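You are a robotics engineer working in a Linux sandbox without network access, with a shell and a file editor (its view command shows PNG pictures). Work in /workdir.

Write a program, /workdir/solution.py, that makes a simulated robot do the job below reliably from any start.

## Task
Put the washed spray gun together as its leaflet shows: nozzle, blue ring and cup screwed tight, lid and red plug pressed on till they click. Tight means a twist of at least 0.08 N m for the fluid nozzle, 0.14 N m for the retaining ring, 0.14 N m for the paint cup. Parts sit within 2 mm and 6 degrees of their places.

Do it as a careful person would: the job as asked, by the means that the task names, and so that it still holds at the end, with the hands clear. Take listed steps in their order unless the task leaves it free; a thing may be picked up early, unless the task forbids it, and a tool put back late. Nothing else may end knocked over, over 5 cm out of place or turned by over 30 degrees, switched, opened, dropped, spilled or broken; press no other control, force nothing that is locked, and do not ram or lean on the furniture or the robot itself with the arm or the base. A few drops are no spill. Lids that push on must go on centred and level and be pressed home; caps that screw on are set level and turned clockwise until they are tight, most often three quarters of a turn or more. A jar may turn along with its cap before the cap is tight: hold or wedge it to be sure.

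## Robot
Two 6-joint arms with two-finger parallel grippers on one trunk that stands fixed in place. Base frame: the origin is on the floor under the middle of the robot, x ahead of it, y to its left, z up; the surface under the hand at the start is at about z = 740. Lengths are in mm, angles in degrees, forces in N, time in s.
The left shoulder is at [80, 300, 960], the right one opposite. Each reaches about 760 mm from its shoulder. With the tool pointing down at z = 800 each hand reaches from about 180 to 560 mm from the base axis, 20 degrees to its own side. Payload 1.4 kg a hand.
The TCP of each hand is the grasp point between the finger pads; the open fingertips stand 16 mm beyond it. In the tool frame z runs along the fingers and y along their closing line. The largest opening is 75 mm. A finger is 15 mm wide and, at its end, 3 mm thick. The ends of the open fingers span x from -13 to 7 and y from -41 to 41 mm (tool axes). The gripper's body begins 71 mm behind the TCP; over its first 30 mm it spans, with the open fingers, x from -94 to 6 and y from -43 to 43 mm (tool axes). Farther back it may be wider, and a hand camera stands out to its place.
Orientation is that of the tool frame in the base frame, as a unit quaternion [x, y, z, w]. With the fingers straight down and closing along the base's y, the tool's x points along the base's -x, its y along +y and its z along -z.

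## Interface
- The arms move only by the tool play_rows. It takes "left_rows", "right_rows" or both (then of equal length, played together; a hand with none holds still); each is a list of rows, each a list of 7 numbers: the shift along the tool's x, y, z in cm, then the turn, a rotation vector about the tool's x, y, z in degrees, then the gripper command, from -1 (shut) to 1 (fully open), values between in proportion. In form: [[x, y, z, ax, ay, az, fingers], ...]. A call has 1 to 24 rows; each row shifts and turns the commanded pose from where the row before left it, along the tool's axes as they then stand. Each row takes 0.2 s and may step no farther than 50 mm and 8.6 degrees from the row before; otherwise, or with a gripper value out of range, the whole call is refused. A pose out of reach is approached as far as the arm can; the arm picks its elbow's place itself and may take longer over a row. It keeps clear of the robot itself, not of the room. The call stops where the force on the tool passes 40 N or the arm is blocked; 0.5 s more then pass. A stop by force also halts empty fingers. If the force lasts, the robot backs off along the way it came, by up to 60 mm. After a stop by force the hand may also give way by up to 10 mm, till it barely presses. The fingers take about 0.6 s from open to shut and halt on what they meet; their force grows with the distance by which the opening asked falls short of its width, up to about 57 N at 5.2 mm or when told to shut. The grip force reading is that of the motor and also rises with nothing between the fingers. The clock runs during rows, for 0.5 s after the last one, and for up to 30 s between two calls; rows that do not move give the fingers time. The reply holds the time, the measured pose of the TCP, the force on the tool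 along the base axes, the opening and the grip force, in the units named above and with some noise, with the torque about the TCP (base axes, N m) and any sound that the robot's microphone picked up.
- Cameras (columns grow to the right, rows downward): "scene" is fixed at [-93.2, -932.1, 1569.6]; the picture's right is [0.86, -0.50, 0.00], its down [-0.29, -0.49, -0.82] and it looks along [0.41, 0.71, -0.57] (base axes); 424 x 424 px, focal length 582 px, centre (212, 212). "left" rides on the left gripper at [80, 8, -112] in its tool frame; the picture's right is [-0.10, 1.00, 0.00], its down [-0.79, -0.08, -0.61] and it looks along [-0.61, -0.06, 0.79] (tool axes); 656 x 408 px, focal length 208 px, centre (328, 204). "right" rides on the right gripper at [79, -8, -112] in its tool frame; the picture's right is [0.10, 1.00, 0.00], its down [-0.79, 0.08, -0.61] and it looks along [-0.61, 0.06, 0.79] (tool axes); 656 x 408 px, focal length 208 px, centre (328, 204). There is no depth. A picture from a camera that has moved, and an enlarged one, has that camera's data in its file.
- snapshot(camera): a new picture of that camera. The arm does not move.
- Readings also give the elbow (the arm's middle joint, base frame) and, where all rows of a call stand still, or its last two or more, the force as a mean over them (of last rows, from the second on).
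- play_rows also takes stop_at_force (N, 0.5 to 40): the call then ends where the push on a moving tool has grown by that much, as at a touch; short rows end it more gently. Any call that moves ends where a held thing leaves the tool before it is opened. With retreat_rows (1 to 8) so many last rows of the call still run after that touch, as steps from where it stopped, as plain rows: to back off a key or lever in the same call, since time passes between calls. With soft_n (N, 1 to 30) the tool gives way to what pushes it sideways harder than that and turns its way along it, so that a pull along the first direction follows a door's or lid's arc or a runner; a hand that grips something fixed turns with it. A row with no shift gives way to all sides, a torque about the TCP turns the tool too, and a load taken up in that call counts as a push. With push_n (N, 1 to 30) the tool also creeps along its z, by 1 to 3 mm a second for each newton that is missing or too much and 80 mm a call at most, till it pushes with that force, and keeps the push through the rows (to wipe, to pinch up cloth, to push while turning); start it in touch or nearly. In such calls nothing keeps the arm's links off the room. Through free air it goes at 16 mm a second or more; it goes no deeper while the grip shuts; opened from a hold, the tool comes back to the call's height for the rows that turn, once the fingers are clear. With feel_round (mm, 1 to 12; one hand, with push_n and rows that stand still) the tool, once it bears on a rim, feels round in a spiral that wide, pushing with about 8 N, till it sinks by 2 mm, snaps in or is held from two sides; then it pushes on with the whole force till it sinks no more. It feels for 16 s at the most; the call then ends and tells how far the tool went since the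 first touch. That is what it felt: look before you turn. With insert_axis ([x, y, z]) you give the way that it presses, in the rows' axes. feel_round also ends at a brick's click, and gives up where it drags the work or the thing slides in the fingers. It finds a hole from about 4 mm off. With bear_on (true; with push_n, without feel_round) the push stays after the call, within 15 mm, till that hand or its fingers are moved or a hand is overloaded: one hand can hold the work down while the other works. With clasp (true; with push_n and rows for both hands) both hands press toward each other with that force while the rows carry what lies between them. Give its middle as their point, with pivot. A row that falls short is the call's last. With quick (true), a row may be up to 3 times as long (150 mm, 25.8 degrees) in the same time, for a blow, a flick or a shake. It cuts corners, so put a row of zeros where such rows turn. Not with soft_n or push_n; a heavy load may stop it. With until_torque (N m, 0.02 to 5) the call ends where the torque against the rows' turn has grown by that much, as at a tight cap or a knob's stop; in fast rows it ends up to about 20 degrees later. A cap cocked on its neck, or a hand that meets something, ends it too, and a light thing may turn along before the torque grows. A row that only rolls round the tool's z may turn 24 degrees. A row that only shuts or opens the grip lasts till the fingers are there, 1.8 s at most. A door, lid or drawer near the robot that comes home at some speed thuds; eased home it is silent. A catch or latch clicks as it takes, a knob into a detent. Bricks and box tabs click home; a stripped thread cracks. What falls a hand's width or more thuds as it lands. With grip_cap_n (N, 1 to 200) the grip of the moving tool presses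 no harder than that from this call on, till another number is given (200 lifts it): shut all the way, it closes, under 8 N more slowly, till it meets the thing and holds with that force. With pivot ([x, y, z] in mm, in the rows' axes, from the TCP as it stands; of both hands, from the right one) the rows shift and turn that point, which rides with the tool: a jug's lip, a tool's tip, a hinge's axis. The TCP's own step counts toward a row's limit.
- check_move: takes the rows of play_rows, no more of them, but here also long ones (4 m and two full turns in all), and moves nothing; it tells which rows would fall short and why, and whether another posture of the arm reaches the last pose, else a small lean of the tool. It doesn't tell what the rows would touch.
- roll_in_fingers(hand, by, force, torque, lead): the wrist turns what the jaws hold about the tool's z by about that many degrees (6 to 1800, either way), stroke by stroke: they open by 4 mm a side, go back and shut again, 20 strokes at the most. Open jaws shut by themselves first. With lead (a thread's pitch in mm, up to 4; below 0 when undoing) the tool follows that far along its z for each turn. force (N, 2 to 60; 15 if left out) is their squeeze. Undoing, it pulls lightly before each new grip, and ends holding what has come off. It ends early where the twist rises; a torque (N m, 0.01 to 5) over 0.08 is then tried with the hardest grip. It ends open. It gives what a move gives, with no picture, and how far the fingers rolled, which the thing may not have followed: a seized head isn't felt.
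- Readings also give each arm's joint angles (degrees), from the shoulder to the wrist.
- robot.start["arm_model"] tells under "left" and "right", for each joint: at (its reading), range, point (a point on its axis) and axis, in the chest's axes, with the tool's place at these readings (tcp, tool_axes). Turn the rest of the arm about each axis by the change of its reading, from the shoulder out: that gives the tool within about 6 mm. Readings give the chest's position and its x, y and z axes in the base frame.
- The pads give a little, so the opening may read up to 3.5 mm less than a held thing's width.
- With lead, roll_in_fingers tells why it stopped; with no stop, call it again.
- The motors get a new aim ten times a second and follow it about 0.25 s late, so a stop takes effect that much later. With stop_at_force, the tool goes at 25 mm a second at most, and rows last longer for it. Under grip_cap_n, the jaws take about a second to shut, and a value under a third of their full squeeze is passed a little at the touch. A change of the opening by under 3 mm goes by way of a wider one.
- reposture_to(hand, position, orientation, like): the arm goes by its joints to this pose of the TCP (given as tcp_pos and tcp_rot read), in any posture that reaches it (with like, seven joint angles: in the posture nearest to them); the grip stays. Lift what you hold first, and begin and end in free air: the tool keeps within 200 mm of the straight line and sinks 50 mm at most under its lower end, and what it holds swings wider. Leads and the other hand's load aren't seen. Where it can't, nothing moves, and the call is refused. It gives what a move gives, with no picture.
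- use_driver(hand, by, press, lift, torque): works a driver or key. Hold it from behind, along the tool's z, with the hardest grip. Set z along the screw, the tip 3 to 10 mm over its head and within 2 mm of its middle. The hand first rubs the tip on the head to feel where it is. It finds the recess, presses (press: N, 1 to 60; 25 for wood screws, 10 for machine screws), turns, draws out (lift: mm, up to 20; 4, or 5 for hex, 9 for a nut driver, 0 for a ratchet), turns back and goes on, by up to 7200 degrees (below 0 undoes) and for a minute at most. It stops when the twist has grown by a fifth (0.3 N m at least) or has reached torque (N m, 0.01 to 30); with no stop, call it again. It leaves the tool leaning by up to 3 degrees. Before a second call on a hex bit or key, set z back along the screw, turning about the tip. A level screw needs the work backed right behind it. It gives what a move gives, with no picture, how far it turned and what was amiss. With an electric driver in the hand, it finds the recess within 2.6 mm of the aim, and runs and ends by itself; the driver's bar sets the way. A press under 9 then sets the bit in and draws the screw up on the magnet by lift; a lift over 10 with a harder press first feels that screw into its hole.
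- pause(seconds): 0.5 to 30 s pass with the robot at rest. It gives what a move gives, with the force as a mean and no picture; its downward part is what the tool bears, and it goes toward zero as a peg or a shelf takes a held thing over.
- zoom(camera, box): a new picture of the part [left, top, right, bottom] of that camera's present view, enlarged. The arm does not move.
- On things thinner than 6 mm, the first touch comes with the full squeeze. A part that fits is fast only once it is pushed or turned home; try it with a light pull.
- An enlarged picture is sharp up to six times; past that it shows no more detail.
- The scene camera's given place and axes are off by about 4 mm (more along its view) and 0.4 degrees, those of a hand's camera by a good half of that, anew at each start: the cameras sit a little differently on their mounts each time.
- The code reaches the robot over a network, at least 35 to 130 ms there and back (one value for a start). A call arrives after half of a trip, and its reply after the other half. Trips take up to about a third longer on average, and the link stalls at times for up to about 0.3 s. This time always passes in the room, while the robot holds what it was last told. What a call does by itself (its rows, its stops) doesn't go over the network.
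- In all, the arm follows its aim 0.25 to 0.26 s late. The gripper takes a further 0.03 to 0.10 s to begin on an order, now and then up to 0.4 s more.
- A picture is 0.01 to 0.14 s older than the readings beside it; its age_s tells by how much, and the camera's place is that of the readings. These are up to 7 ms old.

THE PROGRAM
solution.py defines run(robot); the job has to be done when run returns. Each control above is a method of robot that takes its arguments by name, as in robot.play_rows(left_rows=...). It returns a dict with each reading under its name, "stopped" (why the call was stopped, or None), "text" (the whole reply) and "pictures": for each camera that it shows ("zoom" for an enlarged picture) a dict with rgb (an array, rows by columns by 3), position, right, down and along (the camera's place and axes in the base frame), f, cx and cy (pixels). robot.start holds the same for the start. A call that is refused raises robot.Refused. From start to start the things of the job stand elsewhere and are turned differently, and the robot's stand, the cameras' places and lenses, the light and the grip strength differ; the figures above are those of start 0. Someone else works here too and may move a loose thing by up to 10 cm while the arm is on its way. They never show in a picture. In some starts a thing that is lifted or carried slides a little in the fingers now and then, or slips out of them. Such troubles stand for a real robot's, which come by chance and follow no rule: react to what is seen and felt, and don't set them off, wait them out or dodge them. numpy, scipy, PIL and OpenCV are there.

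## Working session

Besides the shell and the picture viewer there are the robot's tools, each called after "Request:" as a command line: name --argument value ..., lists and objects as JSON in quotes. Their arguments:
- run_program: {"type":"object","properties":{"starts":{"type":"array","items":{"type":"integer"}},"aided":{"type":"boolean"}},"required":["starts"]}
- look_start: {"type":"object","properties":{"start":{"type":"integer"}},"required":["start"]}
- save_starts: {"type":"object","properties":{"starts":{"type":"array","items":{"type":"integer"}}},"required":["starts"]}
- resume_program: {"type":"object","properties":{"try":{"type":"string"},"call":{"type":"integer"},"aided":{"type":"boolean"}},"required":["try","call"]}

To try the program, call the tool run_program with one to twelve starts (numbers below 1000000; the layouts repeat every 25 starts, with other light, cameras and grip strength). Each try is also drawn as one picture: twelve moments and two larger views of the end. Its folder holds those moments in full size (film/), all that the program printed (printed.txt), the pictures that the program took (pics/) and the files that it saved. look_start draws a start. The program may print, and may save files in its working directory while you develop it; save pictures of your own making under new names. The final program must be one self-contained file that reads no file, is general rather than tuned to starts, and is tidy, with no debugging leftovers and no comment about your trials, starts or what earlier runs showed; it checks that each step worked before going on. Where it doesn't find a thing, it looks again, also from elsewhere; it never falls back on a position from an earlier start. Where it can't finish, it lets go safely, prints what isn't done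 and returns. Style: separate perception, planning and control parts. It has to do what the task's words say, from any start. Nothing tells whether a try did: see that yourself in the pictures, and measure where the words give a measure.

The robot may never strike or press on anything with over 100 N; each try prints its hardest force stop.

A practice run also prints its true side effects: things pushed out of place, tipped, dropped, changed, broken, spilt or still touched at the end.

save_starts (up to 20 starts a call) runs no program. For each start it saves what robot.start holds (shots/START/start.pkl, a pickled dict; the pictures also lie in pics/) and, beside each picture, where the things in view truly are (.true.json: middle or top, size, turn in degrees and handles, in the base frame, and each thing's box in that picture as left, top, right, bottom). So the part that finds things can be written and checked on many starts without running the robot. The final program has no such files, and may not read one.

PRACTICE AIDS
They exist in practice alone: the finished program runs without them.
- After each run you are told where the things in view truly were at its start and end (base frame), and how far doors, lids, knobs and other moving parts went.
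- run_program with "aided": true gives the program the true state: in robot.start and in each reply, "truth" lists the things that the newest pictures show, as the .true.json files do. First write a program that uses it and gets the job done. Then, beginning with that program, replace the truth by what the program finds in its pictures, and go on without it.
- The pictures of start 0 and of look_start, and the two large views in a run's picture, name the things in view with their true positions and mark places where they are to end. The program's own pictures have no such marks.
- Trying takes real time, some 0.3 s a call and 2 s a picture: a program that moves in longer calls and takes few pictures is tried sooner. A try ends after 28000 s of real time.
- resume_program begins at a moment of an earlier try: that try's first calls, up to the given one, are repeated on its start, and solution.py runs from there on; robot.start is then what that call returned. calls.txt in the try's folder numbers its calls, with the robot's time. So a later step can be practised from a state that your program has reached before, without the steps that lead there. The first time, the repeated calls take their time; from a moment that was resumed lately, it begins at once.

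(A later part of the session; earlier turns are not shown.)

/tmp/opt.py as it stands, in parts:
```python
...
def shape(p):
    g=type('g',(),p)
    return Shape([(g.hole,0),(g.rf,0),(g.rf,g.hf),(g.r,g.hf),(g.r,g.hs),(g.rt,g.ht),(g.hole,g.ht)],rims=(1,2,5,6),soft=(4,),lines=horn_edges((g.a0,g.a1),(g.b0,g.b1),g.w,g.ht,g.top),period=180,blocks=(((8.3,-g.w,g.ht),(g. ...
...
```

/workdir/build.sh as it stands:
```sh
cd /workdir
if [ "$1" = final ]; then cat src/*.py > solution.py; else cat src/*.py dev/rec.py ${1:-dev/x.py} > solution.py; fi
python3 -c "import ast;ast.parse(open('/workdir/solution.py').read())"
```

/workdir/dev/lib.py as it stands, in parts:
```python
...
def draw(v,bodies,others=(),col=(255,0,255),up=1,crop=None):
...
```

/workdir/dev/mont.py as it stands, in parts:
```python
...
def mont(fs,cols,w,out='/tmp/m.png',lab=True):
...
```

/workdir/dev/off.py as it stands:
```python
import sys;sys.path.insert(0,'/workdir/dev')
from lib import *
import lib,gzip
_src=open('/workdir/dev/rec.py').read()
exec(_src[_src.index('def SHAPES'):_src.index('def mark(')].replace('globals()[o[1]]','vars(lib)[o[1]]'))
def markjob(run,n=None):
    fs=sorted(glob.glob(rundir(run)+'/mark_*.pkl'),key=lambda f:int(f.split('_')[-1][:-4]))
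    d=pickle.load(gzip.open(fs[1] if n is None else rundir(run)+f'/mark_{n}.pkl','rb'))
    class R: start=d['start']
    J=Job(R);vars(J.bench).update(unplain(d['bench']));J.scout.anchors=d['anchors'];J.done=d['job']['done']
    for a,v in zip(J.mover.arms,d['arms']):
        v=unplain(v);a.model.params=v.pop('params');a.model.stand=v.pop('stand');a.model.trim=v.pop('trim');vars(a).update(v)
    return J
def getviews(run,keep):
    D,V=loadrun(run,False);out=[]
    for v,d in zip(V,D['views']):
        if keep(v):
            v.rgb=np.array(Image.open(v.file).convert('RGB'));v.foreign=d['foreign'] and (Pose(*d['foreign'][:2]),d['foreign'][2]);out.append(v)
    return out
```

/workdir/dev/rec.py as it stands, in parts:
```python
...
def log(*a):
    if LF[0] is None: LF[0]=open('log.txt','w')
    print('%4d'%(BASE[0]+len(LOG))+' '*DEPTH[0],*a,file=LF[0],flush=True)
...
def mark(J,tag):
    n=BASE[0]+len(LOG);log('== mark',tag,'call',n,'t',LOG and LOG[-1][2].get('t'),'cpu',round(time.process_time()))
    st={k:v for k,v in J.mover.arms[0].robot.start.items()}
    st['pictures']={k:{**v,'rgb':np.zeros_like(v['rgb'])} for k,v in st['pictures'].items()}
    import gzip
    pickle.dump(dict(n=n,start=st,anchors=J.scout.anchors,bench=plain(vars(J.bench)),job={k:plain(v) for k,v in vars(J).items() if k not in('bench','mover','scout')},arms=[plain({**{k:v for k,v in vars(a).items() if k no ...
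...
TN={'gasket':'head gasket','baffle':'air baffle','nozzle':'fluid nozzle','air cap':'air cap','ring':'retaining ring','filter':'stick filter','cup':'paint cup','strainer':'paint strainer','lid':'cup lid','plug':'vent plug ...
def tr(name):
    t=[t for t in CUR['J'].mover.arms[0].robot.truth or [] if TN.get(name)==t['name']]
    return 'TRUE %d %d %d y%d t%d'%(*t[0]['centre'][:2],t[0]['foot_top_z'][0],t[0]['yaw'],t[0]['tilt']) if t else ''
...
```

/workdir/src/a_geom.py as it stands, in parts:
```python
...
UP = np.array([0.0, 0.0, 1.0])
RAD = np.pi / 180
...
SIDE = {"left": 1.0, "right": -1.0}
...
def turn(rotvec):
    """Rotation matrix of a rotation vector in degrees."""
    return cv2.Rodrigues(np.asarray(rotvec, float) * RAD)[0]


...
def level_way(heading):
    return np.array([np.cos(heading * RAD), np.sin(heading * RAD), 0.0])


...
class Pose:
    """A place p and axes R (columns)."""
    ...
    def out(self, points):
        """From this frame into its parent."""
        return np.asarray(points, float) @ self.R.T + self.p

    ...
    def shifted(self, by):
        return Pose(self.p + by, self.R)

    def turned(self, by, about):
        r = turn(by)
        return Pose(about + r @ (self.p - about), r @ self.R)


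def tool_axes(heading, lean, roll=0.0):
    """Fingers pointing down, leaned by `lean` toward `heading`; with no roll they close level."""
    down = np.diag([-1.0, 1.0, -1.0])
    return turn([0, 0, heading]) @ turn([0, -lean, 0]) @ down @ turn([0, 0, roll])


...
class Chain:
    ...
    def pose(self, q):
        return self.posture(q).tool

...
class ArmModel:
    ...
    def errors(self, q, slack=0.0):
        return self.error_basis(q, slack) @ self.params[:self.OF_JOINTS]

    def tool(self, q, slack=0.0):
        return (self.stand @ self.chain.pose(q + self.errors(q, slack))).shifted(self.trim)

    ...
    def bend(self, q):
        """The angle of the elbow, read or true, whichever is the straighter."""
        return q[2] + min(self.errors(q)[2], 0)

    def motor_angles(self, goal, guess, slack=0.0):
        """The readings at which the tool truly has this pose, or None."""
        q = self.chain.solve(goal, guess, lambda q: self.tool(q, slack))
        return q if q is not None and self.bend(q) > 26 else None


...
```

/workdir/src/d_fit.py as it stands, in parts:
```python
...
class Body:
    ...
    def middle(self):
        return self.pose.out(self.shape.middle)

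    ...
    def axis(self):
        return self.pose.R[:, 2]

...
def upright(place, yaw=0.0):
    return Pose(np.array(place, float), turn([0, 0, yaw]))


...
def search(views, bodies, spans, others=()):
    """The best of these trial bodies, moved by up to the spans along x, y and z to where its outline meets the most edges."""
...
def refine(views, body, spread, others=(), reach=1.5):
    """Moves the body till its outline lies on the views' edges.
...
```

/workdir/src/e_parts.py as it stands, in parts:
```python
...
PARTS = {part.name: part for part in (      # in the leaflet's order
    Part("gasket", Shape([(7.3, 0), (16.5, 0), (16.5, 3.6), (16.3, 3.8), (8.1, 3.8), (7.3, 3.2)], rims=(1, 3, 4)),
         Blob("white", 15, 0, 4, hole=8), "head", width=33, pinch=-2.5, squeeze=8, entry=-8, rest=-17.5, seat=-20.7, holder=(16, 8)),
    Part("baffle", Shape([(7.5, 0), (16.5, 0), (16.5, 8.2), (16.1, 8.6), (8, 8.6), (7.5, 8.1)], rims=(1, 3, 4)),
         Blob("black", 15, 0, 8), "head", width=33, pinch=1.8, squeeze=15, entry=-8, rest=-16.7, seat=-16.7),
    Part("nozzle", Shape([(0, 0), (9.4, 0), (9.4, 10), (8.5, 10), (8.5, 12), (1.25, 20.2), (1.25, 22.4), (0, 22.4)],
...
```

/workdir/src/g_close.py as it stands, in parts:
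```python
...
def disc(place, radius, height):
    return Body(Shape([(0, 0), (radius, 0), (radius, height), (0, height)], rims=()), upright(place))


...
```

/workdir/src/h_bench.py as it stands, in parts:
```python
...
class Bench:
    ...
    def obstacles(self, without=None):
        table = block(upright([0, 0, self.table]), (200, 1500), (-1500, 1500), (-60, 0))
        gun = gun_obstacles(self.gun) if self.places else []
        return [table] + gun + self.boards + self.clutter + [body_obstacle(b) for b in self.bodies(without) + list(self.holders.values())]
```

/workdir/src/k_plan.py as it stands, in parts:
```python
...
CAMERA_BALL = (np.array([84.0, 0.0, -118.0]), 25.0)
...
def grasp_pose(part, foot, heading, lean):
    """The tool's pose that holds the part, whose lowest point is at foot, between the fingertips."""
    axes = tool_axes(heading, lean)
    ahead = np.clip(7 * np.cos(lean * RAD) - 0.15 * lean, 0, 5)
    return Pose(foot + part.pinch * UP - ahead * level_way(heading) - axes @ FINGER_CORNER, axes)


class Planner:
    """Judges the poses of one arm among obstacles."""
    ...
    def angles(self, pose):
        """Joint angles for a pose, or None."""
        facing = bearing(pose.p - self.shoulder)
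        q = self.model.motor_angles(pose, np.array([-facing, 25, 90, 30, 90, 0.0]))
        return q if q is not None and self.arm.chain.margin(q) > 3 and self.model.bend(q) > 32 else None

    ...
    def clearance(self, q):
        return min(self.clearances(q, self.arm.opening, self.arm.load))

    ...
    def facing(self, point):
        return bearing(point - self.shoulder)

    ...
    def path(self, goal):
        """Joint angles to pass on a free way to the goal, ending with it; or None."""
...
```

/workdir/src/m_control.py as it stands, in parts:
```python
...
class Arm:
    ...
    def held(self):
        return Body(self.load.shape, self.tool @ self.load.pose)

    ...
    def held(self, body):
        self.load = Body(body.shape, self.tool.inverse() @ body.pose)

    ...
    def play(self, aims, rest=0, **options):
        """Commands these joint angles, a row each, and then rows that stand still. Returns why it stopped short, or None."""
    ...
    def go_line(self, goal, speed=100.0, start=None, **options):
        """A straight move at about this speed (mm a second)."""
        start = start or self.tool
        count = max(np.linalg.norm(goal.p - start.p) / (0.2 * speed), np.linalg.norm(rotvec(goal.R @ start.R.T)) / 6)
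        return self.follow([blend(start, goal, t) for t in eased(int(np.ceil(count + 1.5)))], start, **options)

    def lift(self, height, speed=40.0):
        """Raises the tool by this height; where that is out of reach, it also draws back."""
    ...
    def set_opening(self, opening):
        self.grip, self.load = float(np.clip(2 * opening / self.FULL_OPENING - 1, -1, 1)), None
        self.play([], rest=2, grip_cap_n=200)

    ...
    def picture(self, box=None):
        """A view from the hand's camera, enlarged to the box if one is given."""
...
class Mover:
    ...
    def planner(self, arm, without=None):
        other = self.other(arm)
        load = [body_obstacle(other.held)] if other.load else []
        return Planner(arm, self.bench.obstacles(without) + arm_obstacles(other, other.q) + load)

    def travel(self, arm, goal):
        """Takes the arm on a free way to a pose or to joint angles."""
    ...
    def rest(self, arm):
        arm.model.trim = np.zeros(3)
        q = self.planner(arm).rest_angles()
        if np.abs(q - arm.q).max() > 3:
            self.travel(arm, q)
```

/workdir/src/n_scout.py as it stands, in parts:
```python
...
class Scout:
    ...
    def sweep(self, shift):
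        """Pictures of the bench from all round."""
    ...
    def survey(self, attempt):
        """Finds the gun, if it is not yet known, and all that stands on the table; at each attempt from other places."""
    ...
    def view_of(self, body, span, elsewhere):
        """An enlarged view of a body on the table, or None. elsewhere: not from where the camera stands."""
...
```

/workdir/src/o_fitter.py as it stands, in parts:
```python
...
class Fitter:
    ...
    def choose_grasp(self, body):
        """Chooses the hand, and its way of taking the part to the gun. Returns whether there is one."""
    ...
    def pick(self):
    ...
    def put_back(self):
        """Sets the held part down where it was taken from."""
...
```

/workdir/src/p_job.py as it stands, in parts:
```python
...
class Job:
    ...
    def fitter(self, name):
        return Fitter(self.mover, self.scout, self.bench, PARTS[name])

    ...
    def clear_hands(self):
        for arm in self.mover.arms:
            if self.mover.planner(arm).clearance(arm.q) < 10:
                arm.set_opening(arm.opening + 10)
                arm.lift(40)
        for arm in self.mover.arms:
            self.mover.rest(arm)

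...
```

View /tmp/m.png

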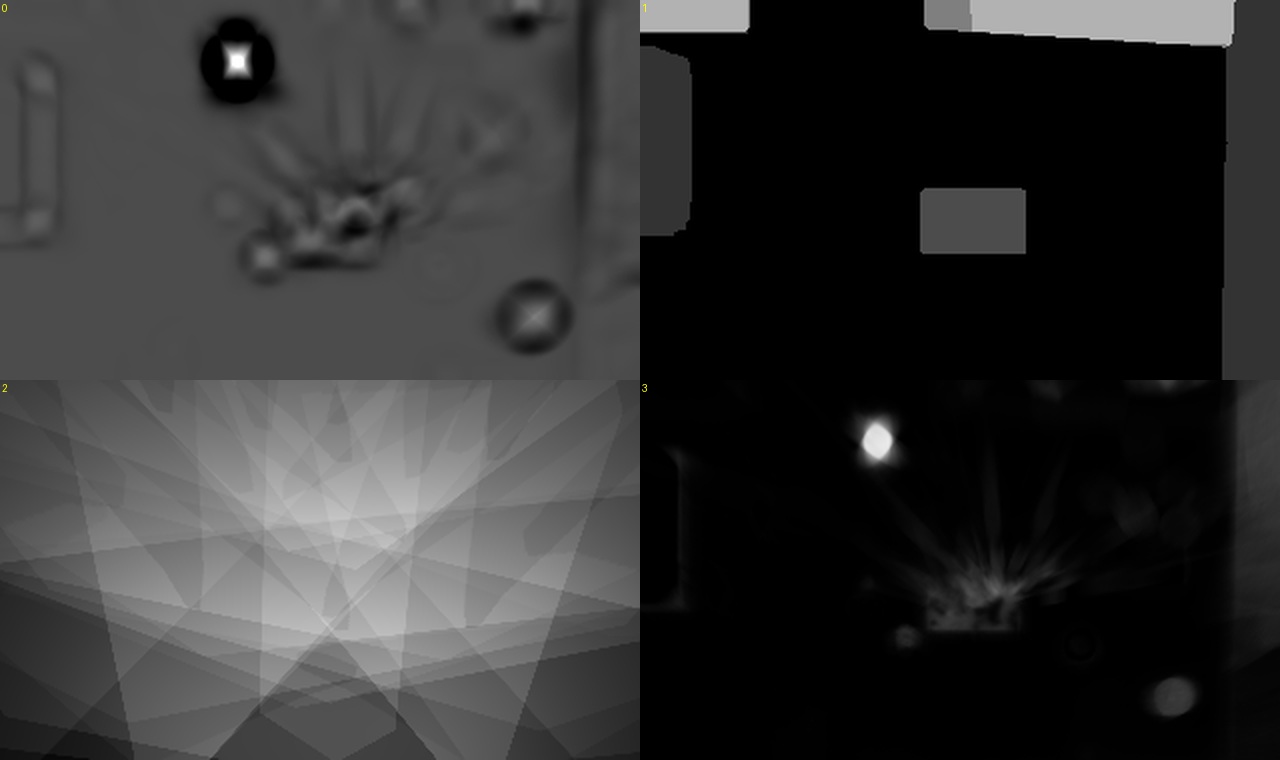

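```bash
cd /workdir && sed -n 1,30p runs/035_start28/log.txt | cut -c1-150; cat > /tmp/a.py <<'EOF'
import sys;sys.path.insert(0,'/workdir/dev')
from off import *
for r in ['35_28','35_1','35_2','35_4','35_6','35_7','35_8','35_10','33_3']:
    try: J=markjob(r)
    except Exception as e: print(r,e);continue
    print(r,[a.model.params[:13].round(1).tolist() for a in J.mover.arms])
EOF
python3 /tmp/a.py
```

```text
   0 == mark gasket call 0 t [] cpu 0
   0 MOUNT gasket 0
   0  survey 0
  52   calibrate: 24 views table 735.0 boards 2
  52   find_gun _
  53    aim_camera: left True heading -54 dist 241
  54    aim_camera: right True heading 36 dist 330
  56    spot_place: Fit(head[465.64 -61.35 916.06] y0.0 t0.0 s0.76 n340)
  58    spot_place: Fit(inlet[ 465.58 -146.01  863.41] y0.0 t0.0 s0.53 n348)
  58   find_parts _
  60    aim_camera: left True heading -22 dist 239
  61    spot_part: gasket left guess [449.1  139.99 750.97] -> [-2.21 -1.52 -0.06] y-0 s0.68 n383 c0.85 TRUE 455 142 756 y-90 t0
  61    spot_part: gasket left guess [449.1  139.99 734.97] -> NONE (Fit(gasket[462.19 131.37 735.62] y-0.0 t0.0 s0.40 n383) c0.85) TRUE 455 142 756 y
  62    aim_camera: left True heading -21 dist 240
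  63    spot_part: nozzle left guess [498.17 136.66 734.97] -> [-0.78 -0.26  0.61] y30 s0.67 n368 c0.74 TRUE 506 139 740 y-119 t0
  63    aim_camera: left False heading -11 dist 411
  63    aim_camera: left False heading -11 dist 411
  64    spot_part: ring left guess [413.16  80.81 734.97] -> NONE (Fit(ring[408.55  91.81 734.73] y0.0 t0.0 s0.34 n425) c0.74) TRUE 714 126 740 y-115 
  65    aim_camera: left True heading -12 dist 239
  66    spot_part: ring left guess [413.16  80.81 734.97] -> NONE (Fit(ring[399.76  84.22 735.13] y0.0 t0.0 s0.35 n419) c0.74) TRUE 714 126 740 y-115 
  68    aim_camera: right True heading 41 dist 330
  69    spot_part: ring right guess [ 518.85 -128.62  734.97] -> NONE (Fit(ring[ 532.42 -117.26  735.03] y-0.0 t0.0 s0.29 n416) c0.74) TRUE 714 126 74
  70    aim_camera: right True heading 1 dist 330
  71    spot_part: ring right guess [ 518.85 -128.62  734.97] -> NONE (Fit(ring[ 535.94 -126.08  734.74] y0.0 t0.0 s0.30 n415) c0.74) TRUE 714 126 740
  72    aim_camera: right True heading -15 dist 280
  73    spot_part: ring right guess [ 590.83 -258.68  734.97] -> NONE (Fit(ring[ 597.17 -239.    734.76] y-0.0 t0.0 s0.29 n393) c0.74) TRUE 714 126 74
  73    aim_camera: right True heading -15 dist 280
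  74    spot_part: ring right guess [ 590.83 -258.68  734.97] -> NONE (Fit(ring[ 597.11 -239.07  735.22] y-0.0 t0.0 s0.32 n417) c0.74) TRUE 714 126 74
  76    aim_camera: left True heading -20 dist 242
  77    spot_part: air cap left guess [555.61 115.52 734.97] -> [ 3.21 -0.13 -0.93] y52 s0.66 n401 c0.84 TRUE 565 119 740 y-128 t0
35_28 [[-0.4, 0.3, 0.1, -6.2, -1.3, -1.0, 0.0, 0.0, 0.3, 0.1, 0.0, -2.0, -1.7], [-0.3, 0.9, -0.1, 1.0, 0.4, 4.2, 0.0, 0.0, 0.3, 0.1, -4.1, -1.3, 1.7]]
35_1 [[-0.1, 0.1, 0.1, 1.6, -1.2, -1.2, 0.0, 0.0, 0.3, 0.1, 2.5, 0.4, -1.3], [0.3, 0.1, 0.2, 1.3, 2.1, -3.5, 0.0, 0.0, 0.3, 0.1, 0.7, 0.8, 0.9]]
35_2 [[0.3, -0.0, -0.6, -0.0, 1.4, -0.1, 0.0, 0.0, 0.3, 0.1, -1.7, -0.4, -0.3], [0.6, -0.3, 0.2, 0.6, 1.0, -0.7, 0.0, 0.0, 0.3, 0.1, -0.9, -0.4, 0.8]]
35_4 [[0.1, 0.2, 0.0, 1.1, 0.8, -0.3, 0.0, 0.0, 0.3, 0.1, -4.0, 0.5, -0.1], [0.4, -0.3, 0.1, -0.5, 0.6, -1.3, 0.0, 0.0, 0.3, 0.1, -1.8, -0.1, 1.5]]
35_6 [[-0.5, 0.3, -0.3, -1.3, -1.7, 1.4, 0.0, 0.0, 0.3, 0.1, -1.9, -2.4, -0.3], [-0.7, 0.5, -0.0, 2.1, -2.2, 0.4, 0.0, 0.0, 0.3, 0.1, -4.0, -0.2, 1.0]]
35_7 [[0.5, 0.2, -0.3, 0.5, 1.9, -1.5, 0.0, 0.0, 0.3, 0.1, -1.7, 0.9, 0.9], [0.3, -0.1, -0.1, -3.3, 0.6, -1.4, 0.0, 0.0, 0.3, 0.1, -0.2, 1.2, 0.8]]
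35_8 [[-0.2, -0.3, -0.3, 0.4, -0.5, -2.2, 0.0, 0.0, 0.3, 0.2, -0.0, -1.4, -0.2], [-0.2, 0.1, -0.6, 1.4, -1.0, -1.8, 0.0, 0.0, 0.3, 0.1, -0.5, -0.5, 0.5]]
35_10 [[-0.2, 0.3, -0.1, 0.3, -0.5, -1.3, 0.0, 0.0, 0.3, 0.1, 1.1, 2.4, -0.9], [0.4, 0.1, -0.4, 3.2, 0.6, -1.0, 0.0, 0.0, 0.3, 0.1, 2.7, 0.5, 1.1]]
33_3 [[-0.5, 0.2, 0.2, -6.1, -1.3, -1.2, 0.0, 0.0, 0.3, 0.1, -0.6, -1.8, -0.7], [-0.3, 0.9, 0.0, 0.8, 0.4, 4.3, 0.0, 0.0, 0.3, 0.1, -5.1, 0.8, 3.1]]
```

```bash
cd /workdir && cat > /tmp/a.py <<'EOF'
import sys;sys.path.insert(0,'/workdir/dev')
from off import *
J=markjob('35_28');b=J.bench;a=J.mover.arms[0];P=Planner(a,b.obstacles())
print(a.chain.range, a.chain.home.points, a.chain.home.tool.p)
for w in (-6.2,-3,0,3):
    a.model.params[3]=w
    for pinch,lean,roll in ((4,40,0),(4,45,0),(4,50,0),(12,50,0),(12,55,0),(12,60,0),(16,60,45),(16,70,70)):
        part=replace(PARTS['ring'],pinch=pinch);out=[]
        for x in range(600,800,3):
            foot=np.array([x,126,b.table]);pose=grasp_pose(part,foot,P.facing(foot),lean);pose.R=pose.R@turn([0,0,roll])
            q=a.model.motor_angles(pose,np.array([15,25,90,30,90,0.]))
            if q is None: break
            out.append((x,a.model.bend(q),q,pose))
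        x32=max([o[0] for o in out if o[1]>32]);o=out[-1]
        print(w,pinch,lean,roll,'x32',x32,'x26',o[0],'read',o[2].round(0),'err',a.model.errors(o[2]).round(1),'cam h %.0f'%(o[3].out(CAMERA_BALL[0])[2]-b.table),'lens %.0f'%(o[3].out([80,8,-112])[2]-b.table))
EOF
python3 /tmp/a.py; grep "spot_part: \(air cap\|nozzle\|gasket\) left" runs/035_start28/log.txt | head -3 | cut -c1-150
```

```text
[[-148.  173.]
 [ -88.  118.]
 [   2.  175.]
 [ -88.   88.]
 [   2.  178.]
 [-118.  118.]] [[  60.   300.   919.1]
 [  80.   300.   960. ]
 [ 200.   300.  1195.1]
 [ 442.8  300.1 1126.6]
 [ 482.   300.1 1052.4]
 [ 442.4  300.4 1017.3]] [397.9 301.5 886.5]
-6.2 4 40 0 x32 642 x26 642 read [16. 74. 44. 28. 91.  1.] err [  0.5  -9.4  20.3 -15.2  -0.8  -0.3] cam h 57 lens 55
-6.2 4 45 0 x32 663 x26 663 read [16. 76. 43. 22. 91.  1.] err [  0.4  -9.8  21.3 -15.7  -0.8  -0.4] cam h 44 lens 43
-6.2 4 50 0 x32 681 x26 681 read [15. 77. 44. 15. 91.  1.] err [  0.4  -9.5  20.7 -15.5  -0.7  -0.4] cam h 31 lens 30
-6.2 12 50 0 x32 681 x26 681 read [15. 76. 44. 15. 91.  1.] err [  0.4  -9.4  20.4 -15.3  -0.7  -0.4] cam h 39 lens 38
-6.2 12 55 0 x32 699 x26 699 read [15. 78. 43.  9. 91.  1.] err [  0.4  -9.8  21.5 -15.9  -0.7  -0.5] cam h 26 lens 26
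-6.2 12 60 0 x32 714 x26 714 read [15. 80. 43.  2. 91.  1.] err [  0.4  -9.7  21.5 -15.9  -0.7  -0.5] cam h 12 lens 13
-6.2 16 60 45 x32 720 x26 720 read [ 18.  81.  43.   1.  93. -43.] err [  0.5  -9.6  21.3 -15.9  -0.6  -0.5] cam h 38 lens 42
-6.2 16 70 70 x32 744 x26 744 read [ 18.  89.  40. -13.  94. -68.] err [  0.5 -10.4  23.6 -17.3  -0.5  -0.6] cam h 41 lens 48
-3 4 40 0 x32 669 x26 669 read [16. 78. 36. 29. 91.  1.] err [ 0.1 -5.4 12.7 -8.4 -1.  -0.6] cam h 57 lens 55
-3 4 45 0 x32 690 x26 690 read [15. 80. 35. 23. 91.  1.] err [ 0.  -5.7 13.5 -8.8 -1.  -0.7] cam h 44 lens 43
-3 4 50 0 x32 708 x26 708 read [15. 80. 36. 16. 91.  1.] err [ 0.  -5.4 12.8 -8.4 -1.  -0.7] cam h 31 lens 30
-3 12 50 0 x32 708 x26 708 read [15. 79. 36. 17. 91.  1.] err [ 0.  -5.3 12.6 -8.3 -1.  -0.7] cam h 39 lens 38
-3 12 55 0 x32 726 x26 726 read [15. 82. 35. 10. 91.  1.] err [ 0.  -5.6 13.4 -8.7 -0.9 -0.7] cam h 26 lens 26
-3 12 60 0 x32 741 x26 741 read [14. 83. 36.  3. 91.  1.] err [ 0.  -5.5 13.2 -8.7 -0.9 -0.8] cam h 12 lens 13
-3 16 60 45 x32 747 x26 747 read [ 17.  84.  35.   3.  93. -42.] err [ 0.1 -5.6 13.4 -8.8 -0.9 -0.7] cam h 38 lens 42
-3 16 70 70 x32 771 x26 771 read [ 18.  91.  33. -12.  95. -67.] err [ 0.1 -6.1 14.8 -9.6 -0.9 -0.8] cam h 41 lens 48
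0 4 40 0 x32 684 x26 690 read [16. 81. 29. 30. 91.  1.] err [-0.3  2.1 -2.1  1.9 -1.2 -0.9] cam h 57 lens 55
0 4 45 0 x32 705 x26 708 read [15. 80. 32. 21. 91.  1.] err [-0.3  1.9 -1.6  1.7 -1.2 -0.9] cam h 44 lens 43
0 4 50 0 x32 726 x26 729 read [15. 83. 29. 16. 91.  1.] err [-0.3  2.1 -1.9  1.9 -1.2 -0.9] cam h 31 lens 30
0 12 50 0 x32 726 x26 729 read [15. 82. 30. 17. 91.  1.] err [-0.3  2.1 -1.9  1.9 -1.2 -0.9] cam h 39 lens 38
0 12 55 0 x32 741 x26 747 read [15. 85. 29. 11. 91.  1.] err [-0.3  2.1 -2.   1.9 -1.2 -0.9] cam h 26 lens 26
0 12 60 0 x32 759 x26 762 read [14. 86. 29.  4. 91.  1.] err [-0.3  2.  -1.8  1.9 -1.2 -0.9] cam h 12 lens 13
0 16 60 45 x32 762 x26 768 read [ 17.  87.  28.   4.  94. -42.] err [-0.3  2.2 -2.1  2.  -1.2 -0.9] cam h 38 lens 42
0 16 70 70 x32 786 x26 789 read [ 18.  92.  32. -14.  95. -67.] err [-0.3  1.8 -1.5  1.8 -1.2 -0.9] cam h 41 lens 48
3 4 40 0 x32 684 x26 690 read [16. 75. 40. 21. 91.  1.] err [ -0.6   7.7 -12.9  10.1  -1.4  -1.2] cam h 57 lens 55
3 4 45 0 x32 705 x26 708 read [16. 75. 42. 14. 91.  1.] err [ -0.6   7.1 -11.7   9.6  -1.5  -1.1] cam h 44 lens 43
3 4 50 0 x32 726 x26 729 read [15. 78. 40.  8. 91.  1.] err [ -0.6   7.6 -12.7  10.2  -1.5  -1.1] cam h 31 lens 30
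3 12 50 0 x32 726 x26 729 read [15. 77. 40.  9. 91.  1.] err [ -0.6   7.6 -12.7  10.1  -1.5  -1.1] cam h 39 lens 38
3 12 55 0 x32 741 x26 747 read [15. 79. 40.  3. 91.  1.] err [ -0.6   7.7 -13.1  10.4  -1.5  -1.1] cam h 26 lens 26
3 12 60 0 x32 759 x26 762 read [15. 81. 40. -5. 91.  1.] err [ -0.6   7.5 -12.8  10.3  -1.5  -1.1] cam h 12 lens 13
3 16 60 45 x32 762 x26 768 read [ 18.  82.  39.  -5.  94. -42.] err [ -0.7   7.7 -13.2  10.5  -1.5  -1.1] cam h 38 lens 42
3 16 70 70 x32 786 x26 789 read [ 18.  87.  42. -23.  95. -67.] err [ -0.7   6.9 -11.8  10.   -1.6  -1. ] cam h 41 lens 48
  61    spot_part: gasket left guess [449.1  139.99 750.97] -> [-2.21 -1.52 -0.06] y-0 s0.68 n383 c0.85 TRUE 455 142 756 y-90 t0
  61    spot_part: gasket left guess [449.1  139.99 734.97] -> NONE (Fit(gasket[462.19 131.37 735.62] y-0.0 t0.0 s0.40 n383) c0.85) TRUE 455 142 756 y
  63    spot_part: nozzle left guess [498.17 136.66 734.97] -> [-0.78 -0.26  0.61] y30 s0.67 n368 c0.74 TRUE 506 139 740 y-119 t0
```

```bash
cd /workdir && cat > /tmp/a.py <<'EOF'
import sys;sys.path.insert(0,'/workdir/dev')
from off import *
J=markjob('35_4');b=J.bench
V=getviews('35_4',lambda v:v.call in(79,81,558,560));part=PARTS['cup'];ims=[]
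for v in V:
    g=Body(part.shape,upright([530,-290,b.table+8]));others=[disc([530,-290,b.table],40,22)]
    body=search([v],[g],(15,15,0),others)
    for sp in ([2,2,1,0,0,5],[2,2,1,3,3,5]):
        f=refine([v],body,sp,others);print(v.call,f.body.pose.p,f.body.axis[:2]/RAD,f.support)
    ims.append(draw(v,[refine([v],body,[2,2,1,0,0,5],others).body],others,up=2,crop=56)[::-1,::-1])
mont(ims,2,700)
EOF
python3 /tmp/a.py; grep -n "cup.*TRUE.*" runs/035_start4/log.txt | awk '{print $2,$(NF-4),$(NF-3),$(NF-2),$(NF-1),$NF}' | uniq -f1 | head
```

```text
79 [ 527.33 -289.7   742.79] [ 0. -0.] 0.5868351529479274
79 [ 527.03 -289.57  742.72] [ 0.38 -0.11] 0.6222608488060891
81 [ 527.65 -289.03  742.7 ] [-0. -0.] 0.6406962650060407
81 [ 527.5  -288.86  742.66] [ 0.21 -0.2 ] 0.7036781142539812
558 [ 527.31 -291.73  743.05] [ 0. -0.] 0.3748685339549519
558 [ 526.64 -289.31  742.86] [ 1.03 -2.85] 0.6617362718364805
560 [ 527.31 -290.63  743.43] [-0. -0.] 0.44291227076405665
560 [ 527.2  -288.23  742.98] [ 0.84 -2.91] 0.6881712159294441
79 535 -290 748 y-90 t0
558 535 -291 746 y-90 t3
```

View /tmp/m.png

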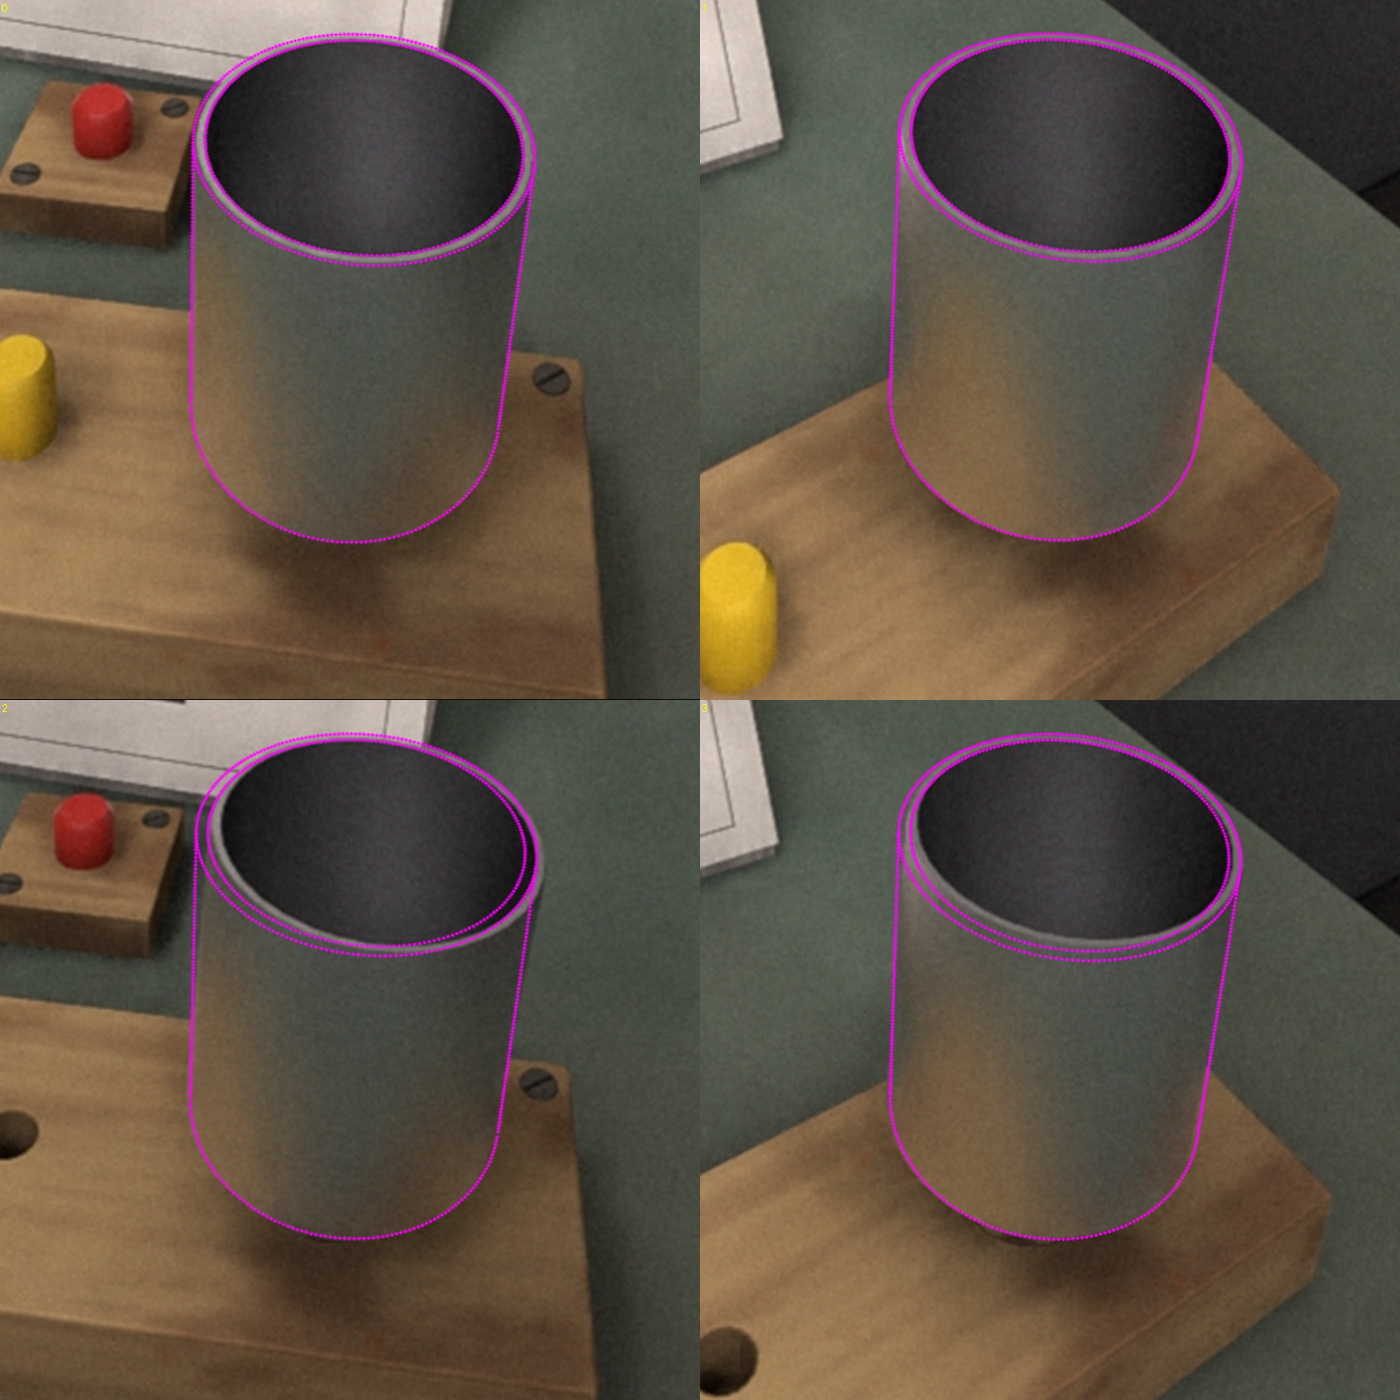

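```bash
cd /workdir && cat > dev/xtip.py <<'EOF'
RESUME=None
def tip(J,name,heading,angle=75,height=35,shift=(0,0)):
    F=J.fitter(name);b=J.bench
    if not F.choose_grasp(b.loose[name]): log('no grasp',name);return
    F.pick();a=F.arm;held=a.held;P=J.mover.planner(a)
    for ang,dh,up in itertools.product((angle,60),(0,30,-30,60,-60,90,-90,180),(0,20,40)):
        pose=a.tool.turned(np.cross(UP,level_way(heading+dh))*ang,held.middle)
        pose=pose.shifted(np.array([*shift,b.table+held.shape.reach+height+up-held.middle[2]]))
        q=P.angles(pose)
        if q is not None and P.clearance(q)>5 and P.path(q): break
    else: log('no tip',name);F.put_back();return
    J.mover.travel(a,q);a.set_opening(F.part.width+20);a.play([],rest=8);a.lift(40);a.picture();log('TIPPED',name,heading+dh,ang,tr(name))
    J.mover.rest(a)
def camtest(J):
    a=J.mover.arms[0];b=J.bench;a.set_opening(10)
    for lean in (72,):
        ax=tool_axes(-20,lean);pose=Pose(np.array([0,0,0.]),ax);lens=pose.out([80,8,-112])
        pose=pose.shifted(np.array([380,270,b.table+50])-lens)
        J.mover.travel(a,pose)
        for h in range(34,2,-3):
            a.go_line(pose.shifted(UP*(h-50)),20,rest=2,free=False)
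            log('cam',h,'lens %.1f tcp %.1f'%(a.tool.out([80,8,-112])[2]-b.table,a.tool.p[2]-b.table),a.force,a.torque)
            if a.force[2]>8 or a.tool.p[2]-b.table<16: break
        a.go_line(pose.shifted(UP*20))
    J.mover.rest(a)
def carry(J):
    J.scout.survey(0);s=int(abs(J.bench.loose['lid'].pose.p[0]))
    camtest(J)
    rng=np.random.default_rng(s)
    for name,shift in (('nozzle',(0,0)),('air cap',(0,0)),('ring',(0,0)),('plug',(-10,60)),('filter',(-75,0)),('cup',(-90,-50))):
        try: tip(J,name,rng.uniform(0,360),shift=shift,height=8+22*(name in('plug','filter','cup')))
        except Trouble as e: log('!! tip',name,e);J.clear_hands()
    mark(J,'tipped')
    V=J.scout.sweep(np.zeros(3));T={t['name']:t for t in []}
    off=np.array([475,-60,921])-J.bench.places['head'].pose.p
    for a in J.mover.arms:
        J.mover.travel(a,Pose(np.array([480,SIDE[a.hand]*200,1000.]),tool_axes(0,15)));a.picture();T.update({t['name']:t for t in a.robot.truth});J.mover.rest(a)
    for name in PARTS:
        t=T.get(TN[name]);log(name,t)
        if t and t['tilt']>10:
            body=Body(PARTS[name].shape,upright(np.array(t['centre'])-off-PARTS[name].shape.middle))
            for e in (False,True):
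                v=J.scout.view_of(body,14,e);log('VIEW',name,v and v.call)
Job.carry_out=carry
EOF
sh build.sh dev/xtip.py
```

```text
(no output)
```

Request:
run_program --starts '[7,2,6]' --aided true

```text
start 7: the program ran to its end; ended at 411 s after 248 calls; force stops 0; side effects: none; picture: runs/036_start7/film.png
truly, at the start (base frame, mm): head gasket middle [455.0, 142.0, 758.0], turned -90.0 degrees; air baffle middle [327.0, 80.0, 744.0], turned -64.0 degrees; air cap middle [571.0, 16.0, 757.0], turned -118.0 degrees; stick filter middle [535.0, -235.0, 765.0], turned -90.0 degrees; paint strainer middle [336.0, -120.0, 750.0], turned -83.0 degrees; fluid nozzle middle [638.0, 217.0, 751.0], turned -57.0 degrees; retaining ring middle [533.0, 119.0, 752.0], turned -99.0 degrees; paint cup middle [535.0, -290.0, 790.0], turned -90.0 degrees; cup lid middle [334.0, -257.0, 751.0], turned -64.0 degrees; vent plug middle [620.0, -225.0, 755.0], turned -90.0 degrees; holly diamond middle [500.0, 300.0, 746.0], turned -7.0 degrees; walnut diamond middle [495.0, 370.0, 746.0], turned 5.0 degrees; walnut diamond middle [610.0, 300.0, 746.0], turned 3.0 degrees; holly diamond middle [605.0, 370.0, 746.0], turned -4.0 degrees; padauk square middle [705.0, 295.0, 746.0], turned -95.0 degrees; candle stand top middle [590.0, 545.0, 753.0], turned -90.0 degrees
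truly, at the end (base frame, mm): head gasket middle [455.0, 142.0, 758.0], turned -90.0 degrees; air baffle middle [327.0, 80.0, 744.0], turned -64.0 degrees; air cap middle [570.0, 15.0, 757.0], turned -118.0 degrees; stick filter middle [473.0, -236.0, 746.0], turned 145.0 degrees; paint strainer middle [336.0, -120.0, 750.0], turned -83.0 degrees; fluid nozzle middle [732.0, 258.0, 747.0], turned 0.0 degrees; retaining ring middle [531.0, 120.0, 752.0], turned -99.0 degrees; paint cup middle [388.0, -255.0, 765.0], turned 62.0 degrees; cup lid middle [306.0, -242.0, 751.0], turned -74.0 degrees; vent plug middle [621.0, -225.0, 755.0], turned -91.0 degrees; walnut diamond middle [495.0, 370.0, 746.0], turned 5.0 degrees; holly diamond middle [500.0, 300.0, 746.0], turned -7.0 degrees; holly diamond middle [605.0, 370.0, 746.0], turned -4.0 degrees; walnut diamond middle [610.0, 300.0, 746.0], turned 3.0 degrees; candle stand top middle [590.0, 545.0, 753.0], turned -90.0 degrees
travel
    raise Trouble("there is no free way")
<run_path>.Trouble: there is no free way

done 0

start 2: the program ran to its end; ended at 425 s after 263 calls; force stops 0; side effects: none; picture: runs/036_start2/film.png
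truly, at the start (base frame, mm): head gasket middle [455.0, 142.0, 758.0], turned -90.0 degrees; air baffle middle [342.0, 75.0, 744.0], turned -121.0 degrees; air cap middle [520.0, 122.0, 757.0], turned -121.0 degrees; stick filter middle [535.0, -235.0, 765.0], turned -90.0 degrees; paint strainer middle [411.0, -245.0, 750.0], turned -89.0 degrees; fluid nozzle middle [523.0, 252.0, 751.0], turned -90.0 degrees; retaining ring middle [608.0, 123.0, 752.0], turned -123.0 degrees; paint cup middle [535.0, -290.0, 790.0], turned -90.0 degrees; cup lid middle [331.0, -303.0, 751.0], turned -83.0 degrees; vent plug middle [620.0, -225.0, 755.0], turned -90.0 degrees; holly diamond middle [500.0, 300.0, 746.0], turned -7.0 degrees; walnut diamond middle [495.0, 370.0, 746.0], turned 5.0 degrees; walnut diamond middle [610.0, 300.0, 746.0], turned 3.0 degrees; holly diamond middle [605.0, 370.0, 746.0], turned -4.0 degrees; padauk square middle [705.0, 295.0, 746.0], turned -95.0 degrees; candle stand top middle [590.0, 545.0, 753.0], turned -90.0 degrees
truly, at the end (base frame, mm): head gasket middle [455.0, 142.0, 758.0], turned -90.0 degrees; air cap middle [643.0, 254.0, 755.0], turned -105.0 degrees; stick filter middle [458.0, -277.0, 746.0], turned -86.0 degrees; paint strainer middle [411.0, -245.0, 750.0], turned -89.0 degrees; fluid nozzle middle [537.0, 200.0, 751.0], turned -101.0 degrees; retaining ring middle [609.0, 142.0, 752.0], turned -105.0 degrees; paint cup middle [457.0, -336.0, 764.0], turned -102.0 degrees; cup lid middle [331.0, -303.0, 751.0], turned -83.0 degrees; vent plug middle [688.0, -90.0, 747.0], turned 180.0 degrees; spray gun leaflet middle [785.0, -44.0, 873.0], turned -80.0 degrees; walnut diamond middle [495.0, 370.0, 746.0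], turned 5.0 degrees; holly diamond middle [500.0, 300.0, 746.0], turned -7.0 degrees; holly diamond middle [605.0, 370.0, 746.0], turned -4.0 degrees; walnut diamond middle [610.0, 300.0, 746.0], turned 3.0 degrees; candle stand top middle [590.0, 545.0, 753.0], turned -90.0 degrees; padauk square middle [705.0, 295.0, 746.0], turned -95.0 degrees
done 0

start 6: the program ran to its end; ended at 448 s after 260 calls; force stops 0; side effects: none; picture: runs/036_start6/film.png
truly, at the start (base frame, mm): head gasket middle [455.0, 142.0, 758.0], turned -90.0 degrees; air baffle middle [402.0, 216.0, 744.0], turned -77.0 degrees; air cap middle [533.0, 145.0, 757.0], turned -76.0 degrees; stick filter middle [535.0, -235.0, 765.0], turned -90.0 degrees; paint strainer middle [419.0, -193.0, 750.0], turned -87.0 degrees; fluid nozzle middle [401.0, 138.0, 751.0], turned -88.0 degrees; retaining ring middle [659.0, 169.0, 752.0], turned -87.0 degrees; paint cup middle [535.0, -290.0, 790.0], turned -90.0 degrees; cup lid middle [319.0, -276.0, 751.0], turned -94.0 degrees; vent plug middle [620.0, -225.0, 755.0], turned -90.0 degrees; holly diamond middle [500.0, 300.0, 746.0], turned -7.0 degrees; walnut diamond middle [495.0, 370.0, 746.0], turned 5.0 degrees; walnut diamond middle [610.0, 300.0, 746.0], turned 3.0 degrees; holly diamond middle [605.0, 370.0, 746.0], turned -4.0 degrees; padauk square middle [705.0, 295.0, 746.0], turned -95.0 degrees; candle stand top middle [590.0, 545.0, 753.0], turned -90.0 degrees
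truly, at the end (base frame, mm): head gasket middle [455.0, 142.0, 758.0], turned -90.0 degrees; air baffle middle [402.0, 216.0, 744.0], turned -77.0 degrees; air cap middle [681.0, 19.0, 755.0], turned -6.0 degrees; stick filter middle [535.0, -235.0, 765.0], turned -90.0 degrees; paint strainer middle [419.0, -193.0, 750.0], turned -87.0 degrees; fluid nozzle middle [390.0, 94.0, 747.0], turned -6.0 degrees; retaining ring middle [566.0, 288.0, 761.0], turned -100.0 degrees; paint cup middle [346.0, -361.0, 765.0], turned -78.0 degrees; cup lid middle [315.0, -269.0, 751.0], turned -93.0 degrees; vent plug middle [551.0, -109.0, 747.0], turned 80.0 degrees; walnut diamond middle [495.0, 370.0, 746.0], turned 5.0 degrees; holly diamond middle [500.0, 300.0, 746.0], turned -7.0 degrees; holly diamond middle [605.0, 370.0, 746.0], turned -4.0 degrees; walnut diamond middle [612.0, 303.0, 746.0], turned -7.0 degrees; spray gun leaflet middle [838.0, -26.0, 873.0], turned -80.0 degrees; candle stand top middle [590.0, 545.0, 753.0], turned -90.0 degrees
done 0
```

```bash
cd /workdir && for s in 7 2 6; do echo == $s; grep -E " cam |TIPPED|no tip|no grasp|!!|VIEW|mark|>>" runs/036_start$s/log.txt | cut -c1-130; done; grep -E "^ +[0-9]+ (nozzle|air cap|ring|plug) \{" runs/036_start6/log.txt | cut -c1-420
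```

```text
== 7
  82 cam 34 lens 33.7 tcp 74.7 [-2.2 -0.5  2.6] [-0.01  0.04  0.05]
  83 cam 31 lens 30.7 tcp 72.0 [ 0.1 -0.2  2.5] [0.03 0.06 0.  ]
  84 cam 28 lens 27.5 tcp 68.7 [-1.7  0.1  2.9] [0.03 0.06 0.  ]
  85 cam 25 lens 24.8 tcp 65.8 [-1.8 -0.5  2.9] [ 0.01  0.07 -0.01]
  86 cam 22 lens 22.5 tcp 63.5 [-0.5 -1.   2.8] [ 0.    0.05 -0.02]
  87 cam 19 lens 18.3 tcp 59.3 [-3.7  1.   4.6] [ 0.22  0.54 -0.01]
  88 cam 16 lens 17.0 tcp 58.0 [-8.4  1.9 22.6] [1.35 3.59 0.  ]
 109 TIPPED nozzle 243.9881003599229 75 TRUE 638 214 815 y-35 t74
 110    >> heard: thud
 122 no tip air cap
 138 no tip ring
 155 no tip plug
 174 TIPPED filter 293.3943336093779 75 TRUE 473 -236 738 y145 t90
 192 TIPPED cup 261.66633257233445 75 TRUE 388 -255 733 y62 t90
 193 == mark tipped call 193 t 326.3 cpu 39
== 2
  81 cam 34 lens 32.6 tcp 73.9 [-0.9  0.   3.4] [0.01 0.   0.01]
  82 cam 31 lens 30.0 tcp 71.3 [-1.2  0.2  2.4] [ 0.01  0.05 -0.02]
  83 cam 28 lens 27.7 tcp 69.0 [-1.4  1.   1.2] [-0.04  0.06  0.  ]
  84 cam 25 lens 24.3 tcp 65.5 [-0.3 -0.5  1.4] [0.03 0.05 0.02]
  85 cam 22 lens 21.5 tcp 62.8 [-1.5 -0.5  1.2] [-0.01  0.04 -0.01]
  86 cam 19 lens 18.1 tcp 59.4 [-1.5 -0.8  2.5] [-0.01  0.09  0.02]
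  87 cam 16 lens 16.3 tcp 57.6 [-3.9  1.2 12.3] [ 0.68  1.9  -0.06]
  93  !! pick the nozzle is not where it was
  93 !! tip nozzle the nozzle is not where it was
 112 TIPPED air cap 189.93480093666 60 TRUE 643 254 733 y-105 t98
 132    >> the left wrist leant on something, up to 6 N
 133    >> the left wrist leant on something, up to 4 N
 135 TIPPED ring 253.2582798718662 60 TRUE 609 142 740 y-105 t0
 152 TIPPED plug 274.71218841511586 60 TRUE 688 -90 737 y180 t90
 172 TIPPED filter 128.0306240960345 60 TRUE 458 -277 738 y-86 t90
 188 TIPPED cup 273.27265133257686 75 TRUE 457 -336 729 y-102 t90
 189 == mark tipped call 189 t 316.2 cpu 39
 249 VIEW air cap 249
 251 VIEW air cap 251
 254 VIEW filter 254
 256 VIEW filter 256
 258 VIEW cup 258
 260 VIEW cup 260
 262 VIEW plug 262
 263 VIEW plug 263
== 6
  81 cam 34 lens 33.9 tcp 75.2 [-0.6  0.6  2.3] [ 0.04  0.06 -0.01]
  82 cam 31 lens 29.9 tcp 71.2 [-0.6  0.1  2.3] [ 0.05  0.06 -0.01]
  83 cam 28 lens 27.7 tcp 69.4 [-1.  -0.3  2.6] [ 0.08  0.05 -0.04]
  84 cam 25 lens 23.5 tcp 65.3 [-1.4  0.3  1.3] [ 0.01  0.05 -0.05]
  85 cam 22 lens 21.3 tcp 63.1 [-1.7  0.2  1.8] [ 0.05  0.07 -0.02]
  86 cam 19 lens 17.3 tcp 59.1 [-2.   0.7  3. ] [ 0.01  0.05 -0.02]
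  87 cam 16 lens 16.0 tcp 57.7 [-6.8  0.  13.5] [0.76 2.2  0.05]
 106 TIPPED nozzle 84.07646540849551 75 TRUE 390 94 730 y-6 t124
 122 TIPPED air cap 52.22385300590797 75 TRUE 681 19 731 y-6 t98
 142 TIPPED ring 444.29720403383556 75 TRUE 566 288 734 y-100 t90
 160 TIPPED plug 281.79132858013253 75 TRUE 551 -109 739 y80 t90
 164  !! pick the filter is not where it was
 164 !! tip filter the filter is not where it was
 182 TIPPED cup 256.00307751758584 75 TRUE 346 -361 739 y-78 t90
 183 == mark tipped call 183 t 330.1 cpu 38
 243 VIEW nozzle 243
 245 VIEW nozzle 245
 247 VIEW air cap 247
 248 VIEW air cap 248
 250 VIEW ring 250
 252 VIEW ring 252
 255 VIEW cup 255
 257 VIEW cup 257
 259 VIEW plug 259
 260 VIEW plug 260
 241 nozzle {'name': 'fluid nozzle', 'centre': [390.0, 94.0, 747.0], 'size': [19.0, 22.0, 22.0], 'yaw': -6.0, 'tilt': 124, 'foot_top_z': [730.0, 765.0]}
 245 air cap {'name': 'air cap', 'centre': [681.0, 19.0, 755.0], 'size': [33.0, 33.0, 35.0], 'yaw': -6.0, 'tilt': 98, 'foot_top_z': [731.0, 778.0]}
 248 ring {'name': 'retaining ring', 'centre': [566.0, 288.0, 761.0], 'size': [44.0, 44.0, 24.0], 'yaw': -100.0, 'tilt': 90, 'foot_top_z': [734.0, 788.0]}
 257 plug {'name': 'vent plug', 'centre': [551.0, -109.0, 747.0], 'size': [14.0, 14.0, 18.0], 'yaw': 80.0, 'tilt': 90, 'foot_top_z': [739.0, 755.0]}
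```

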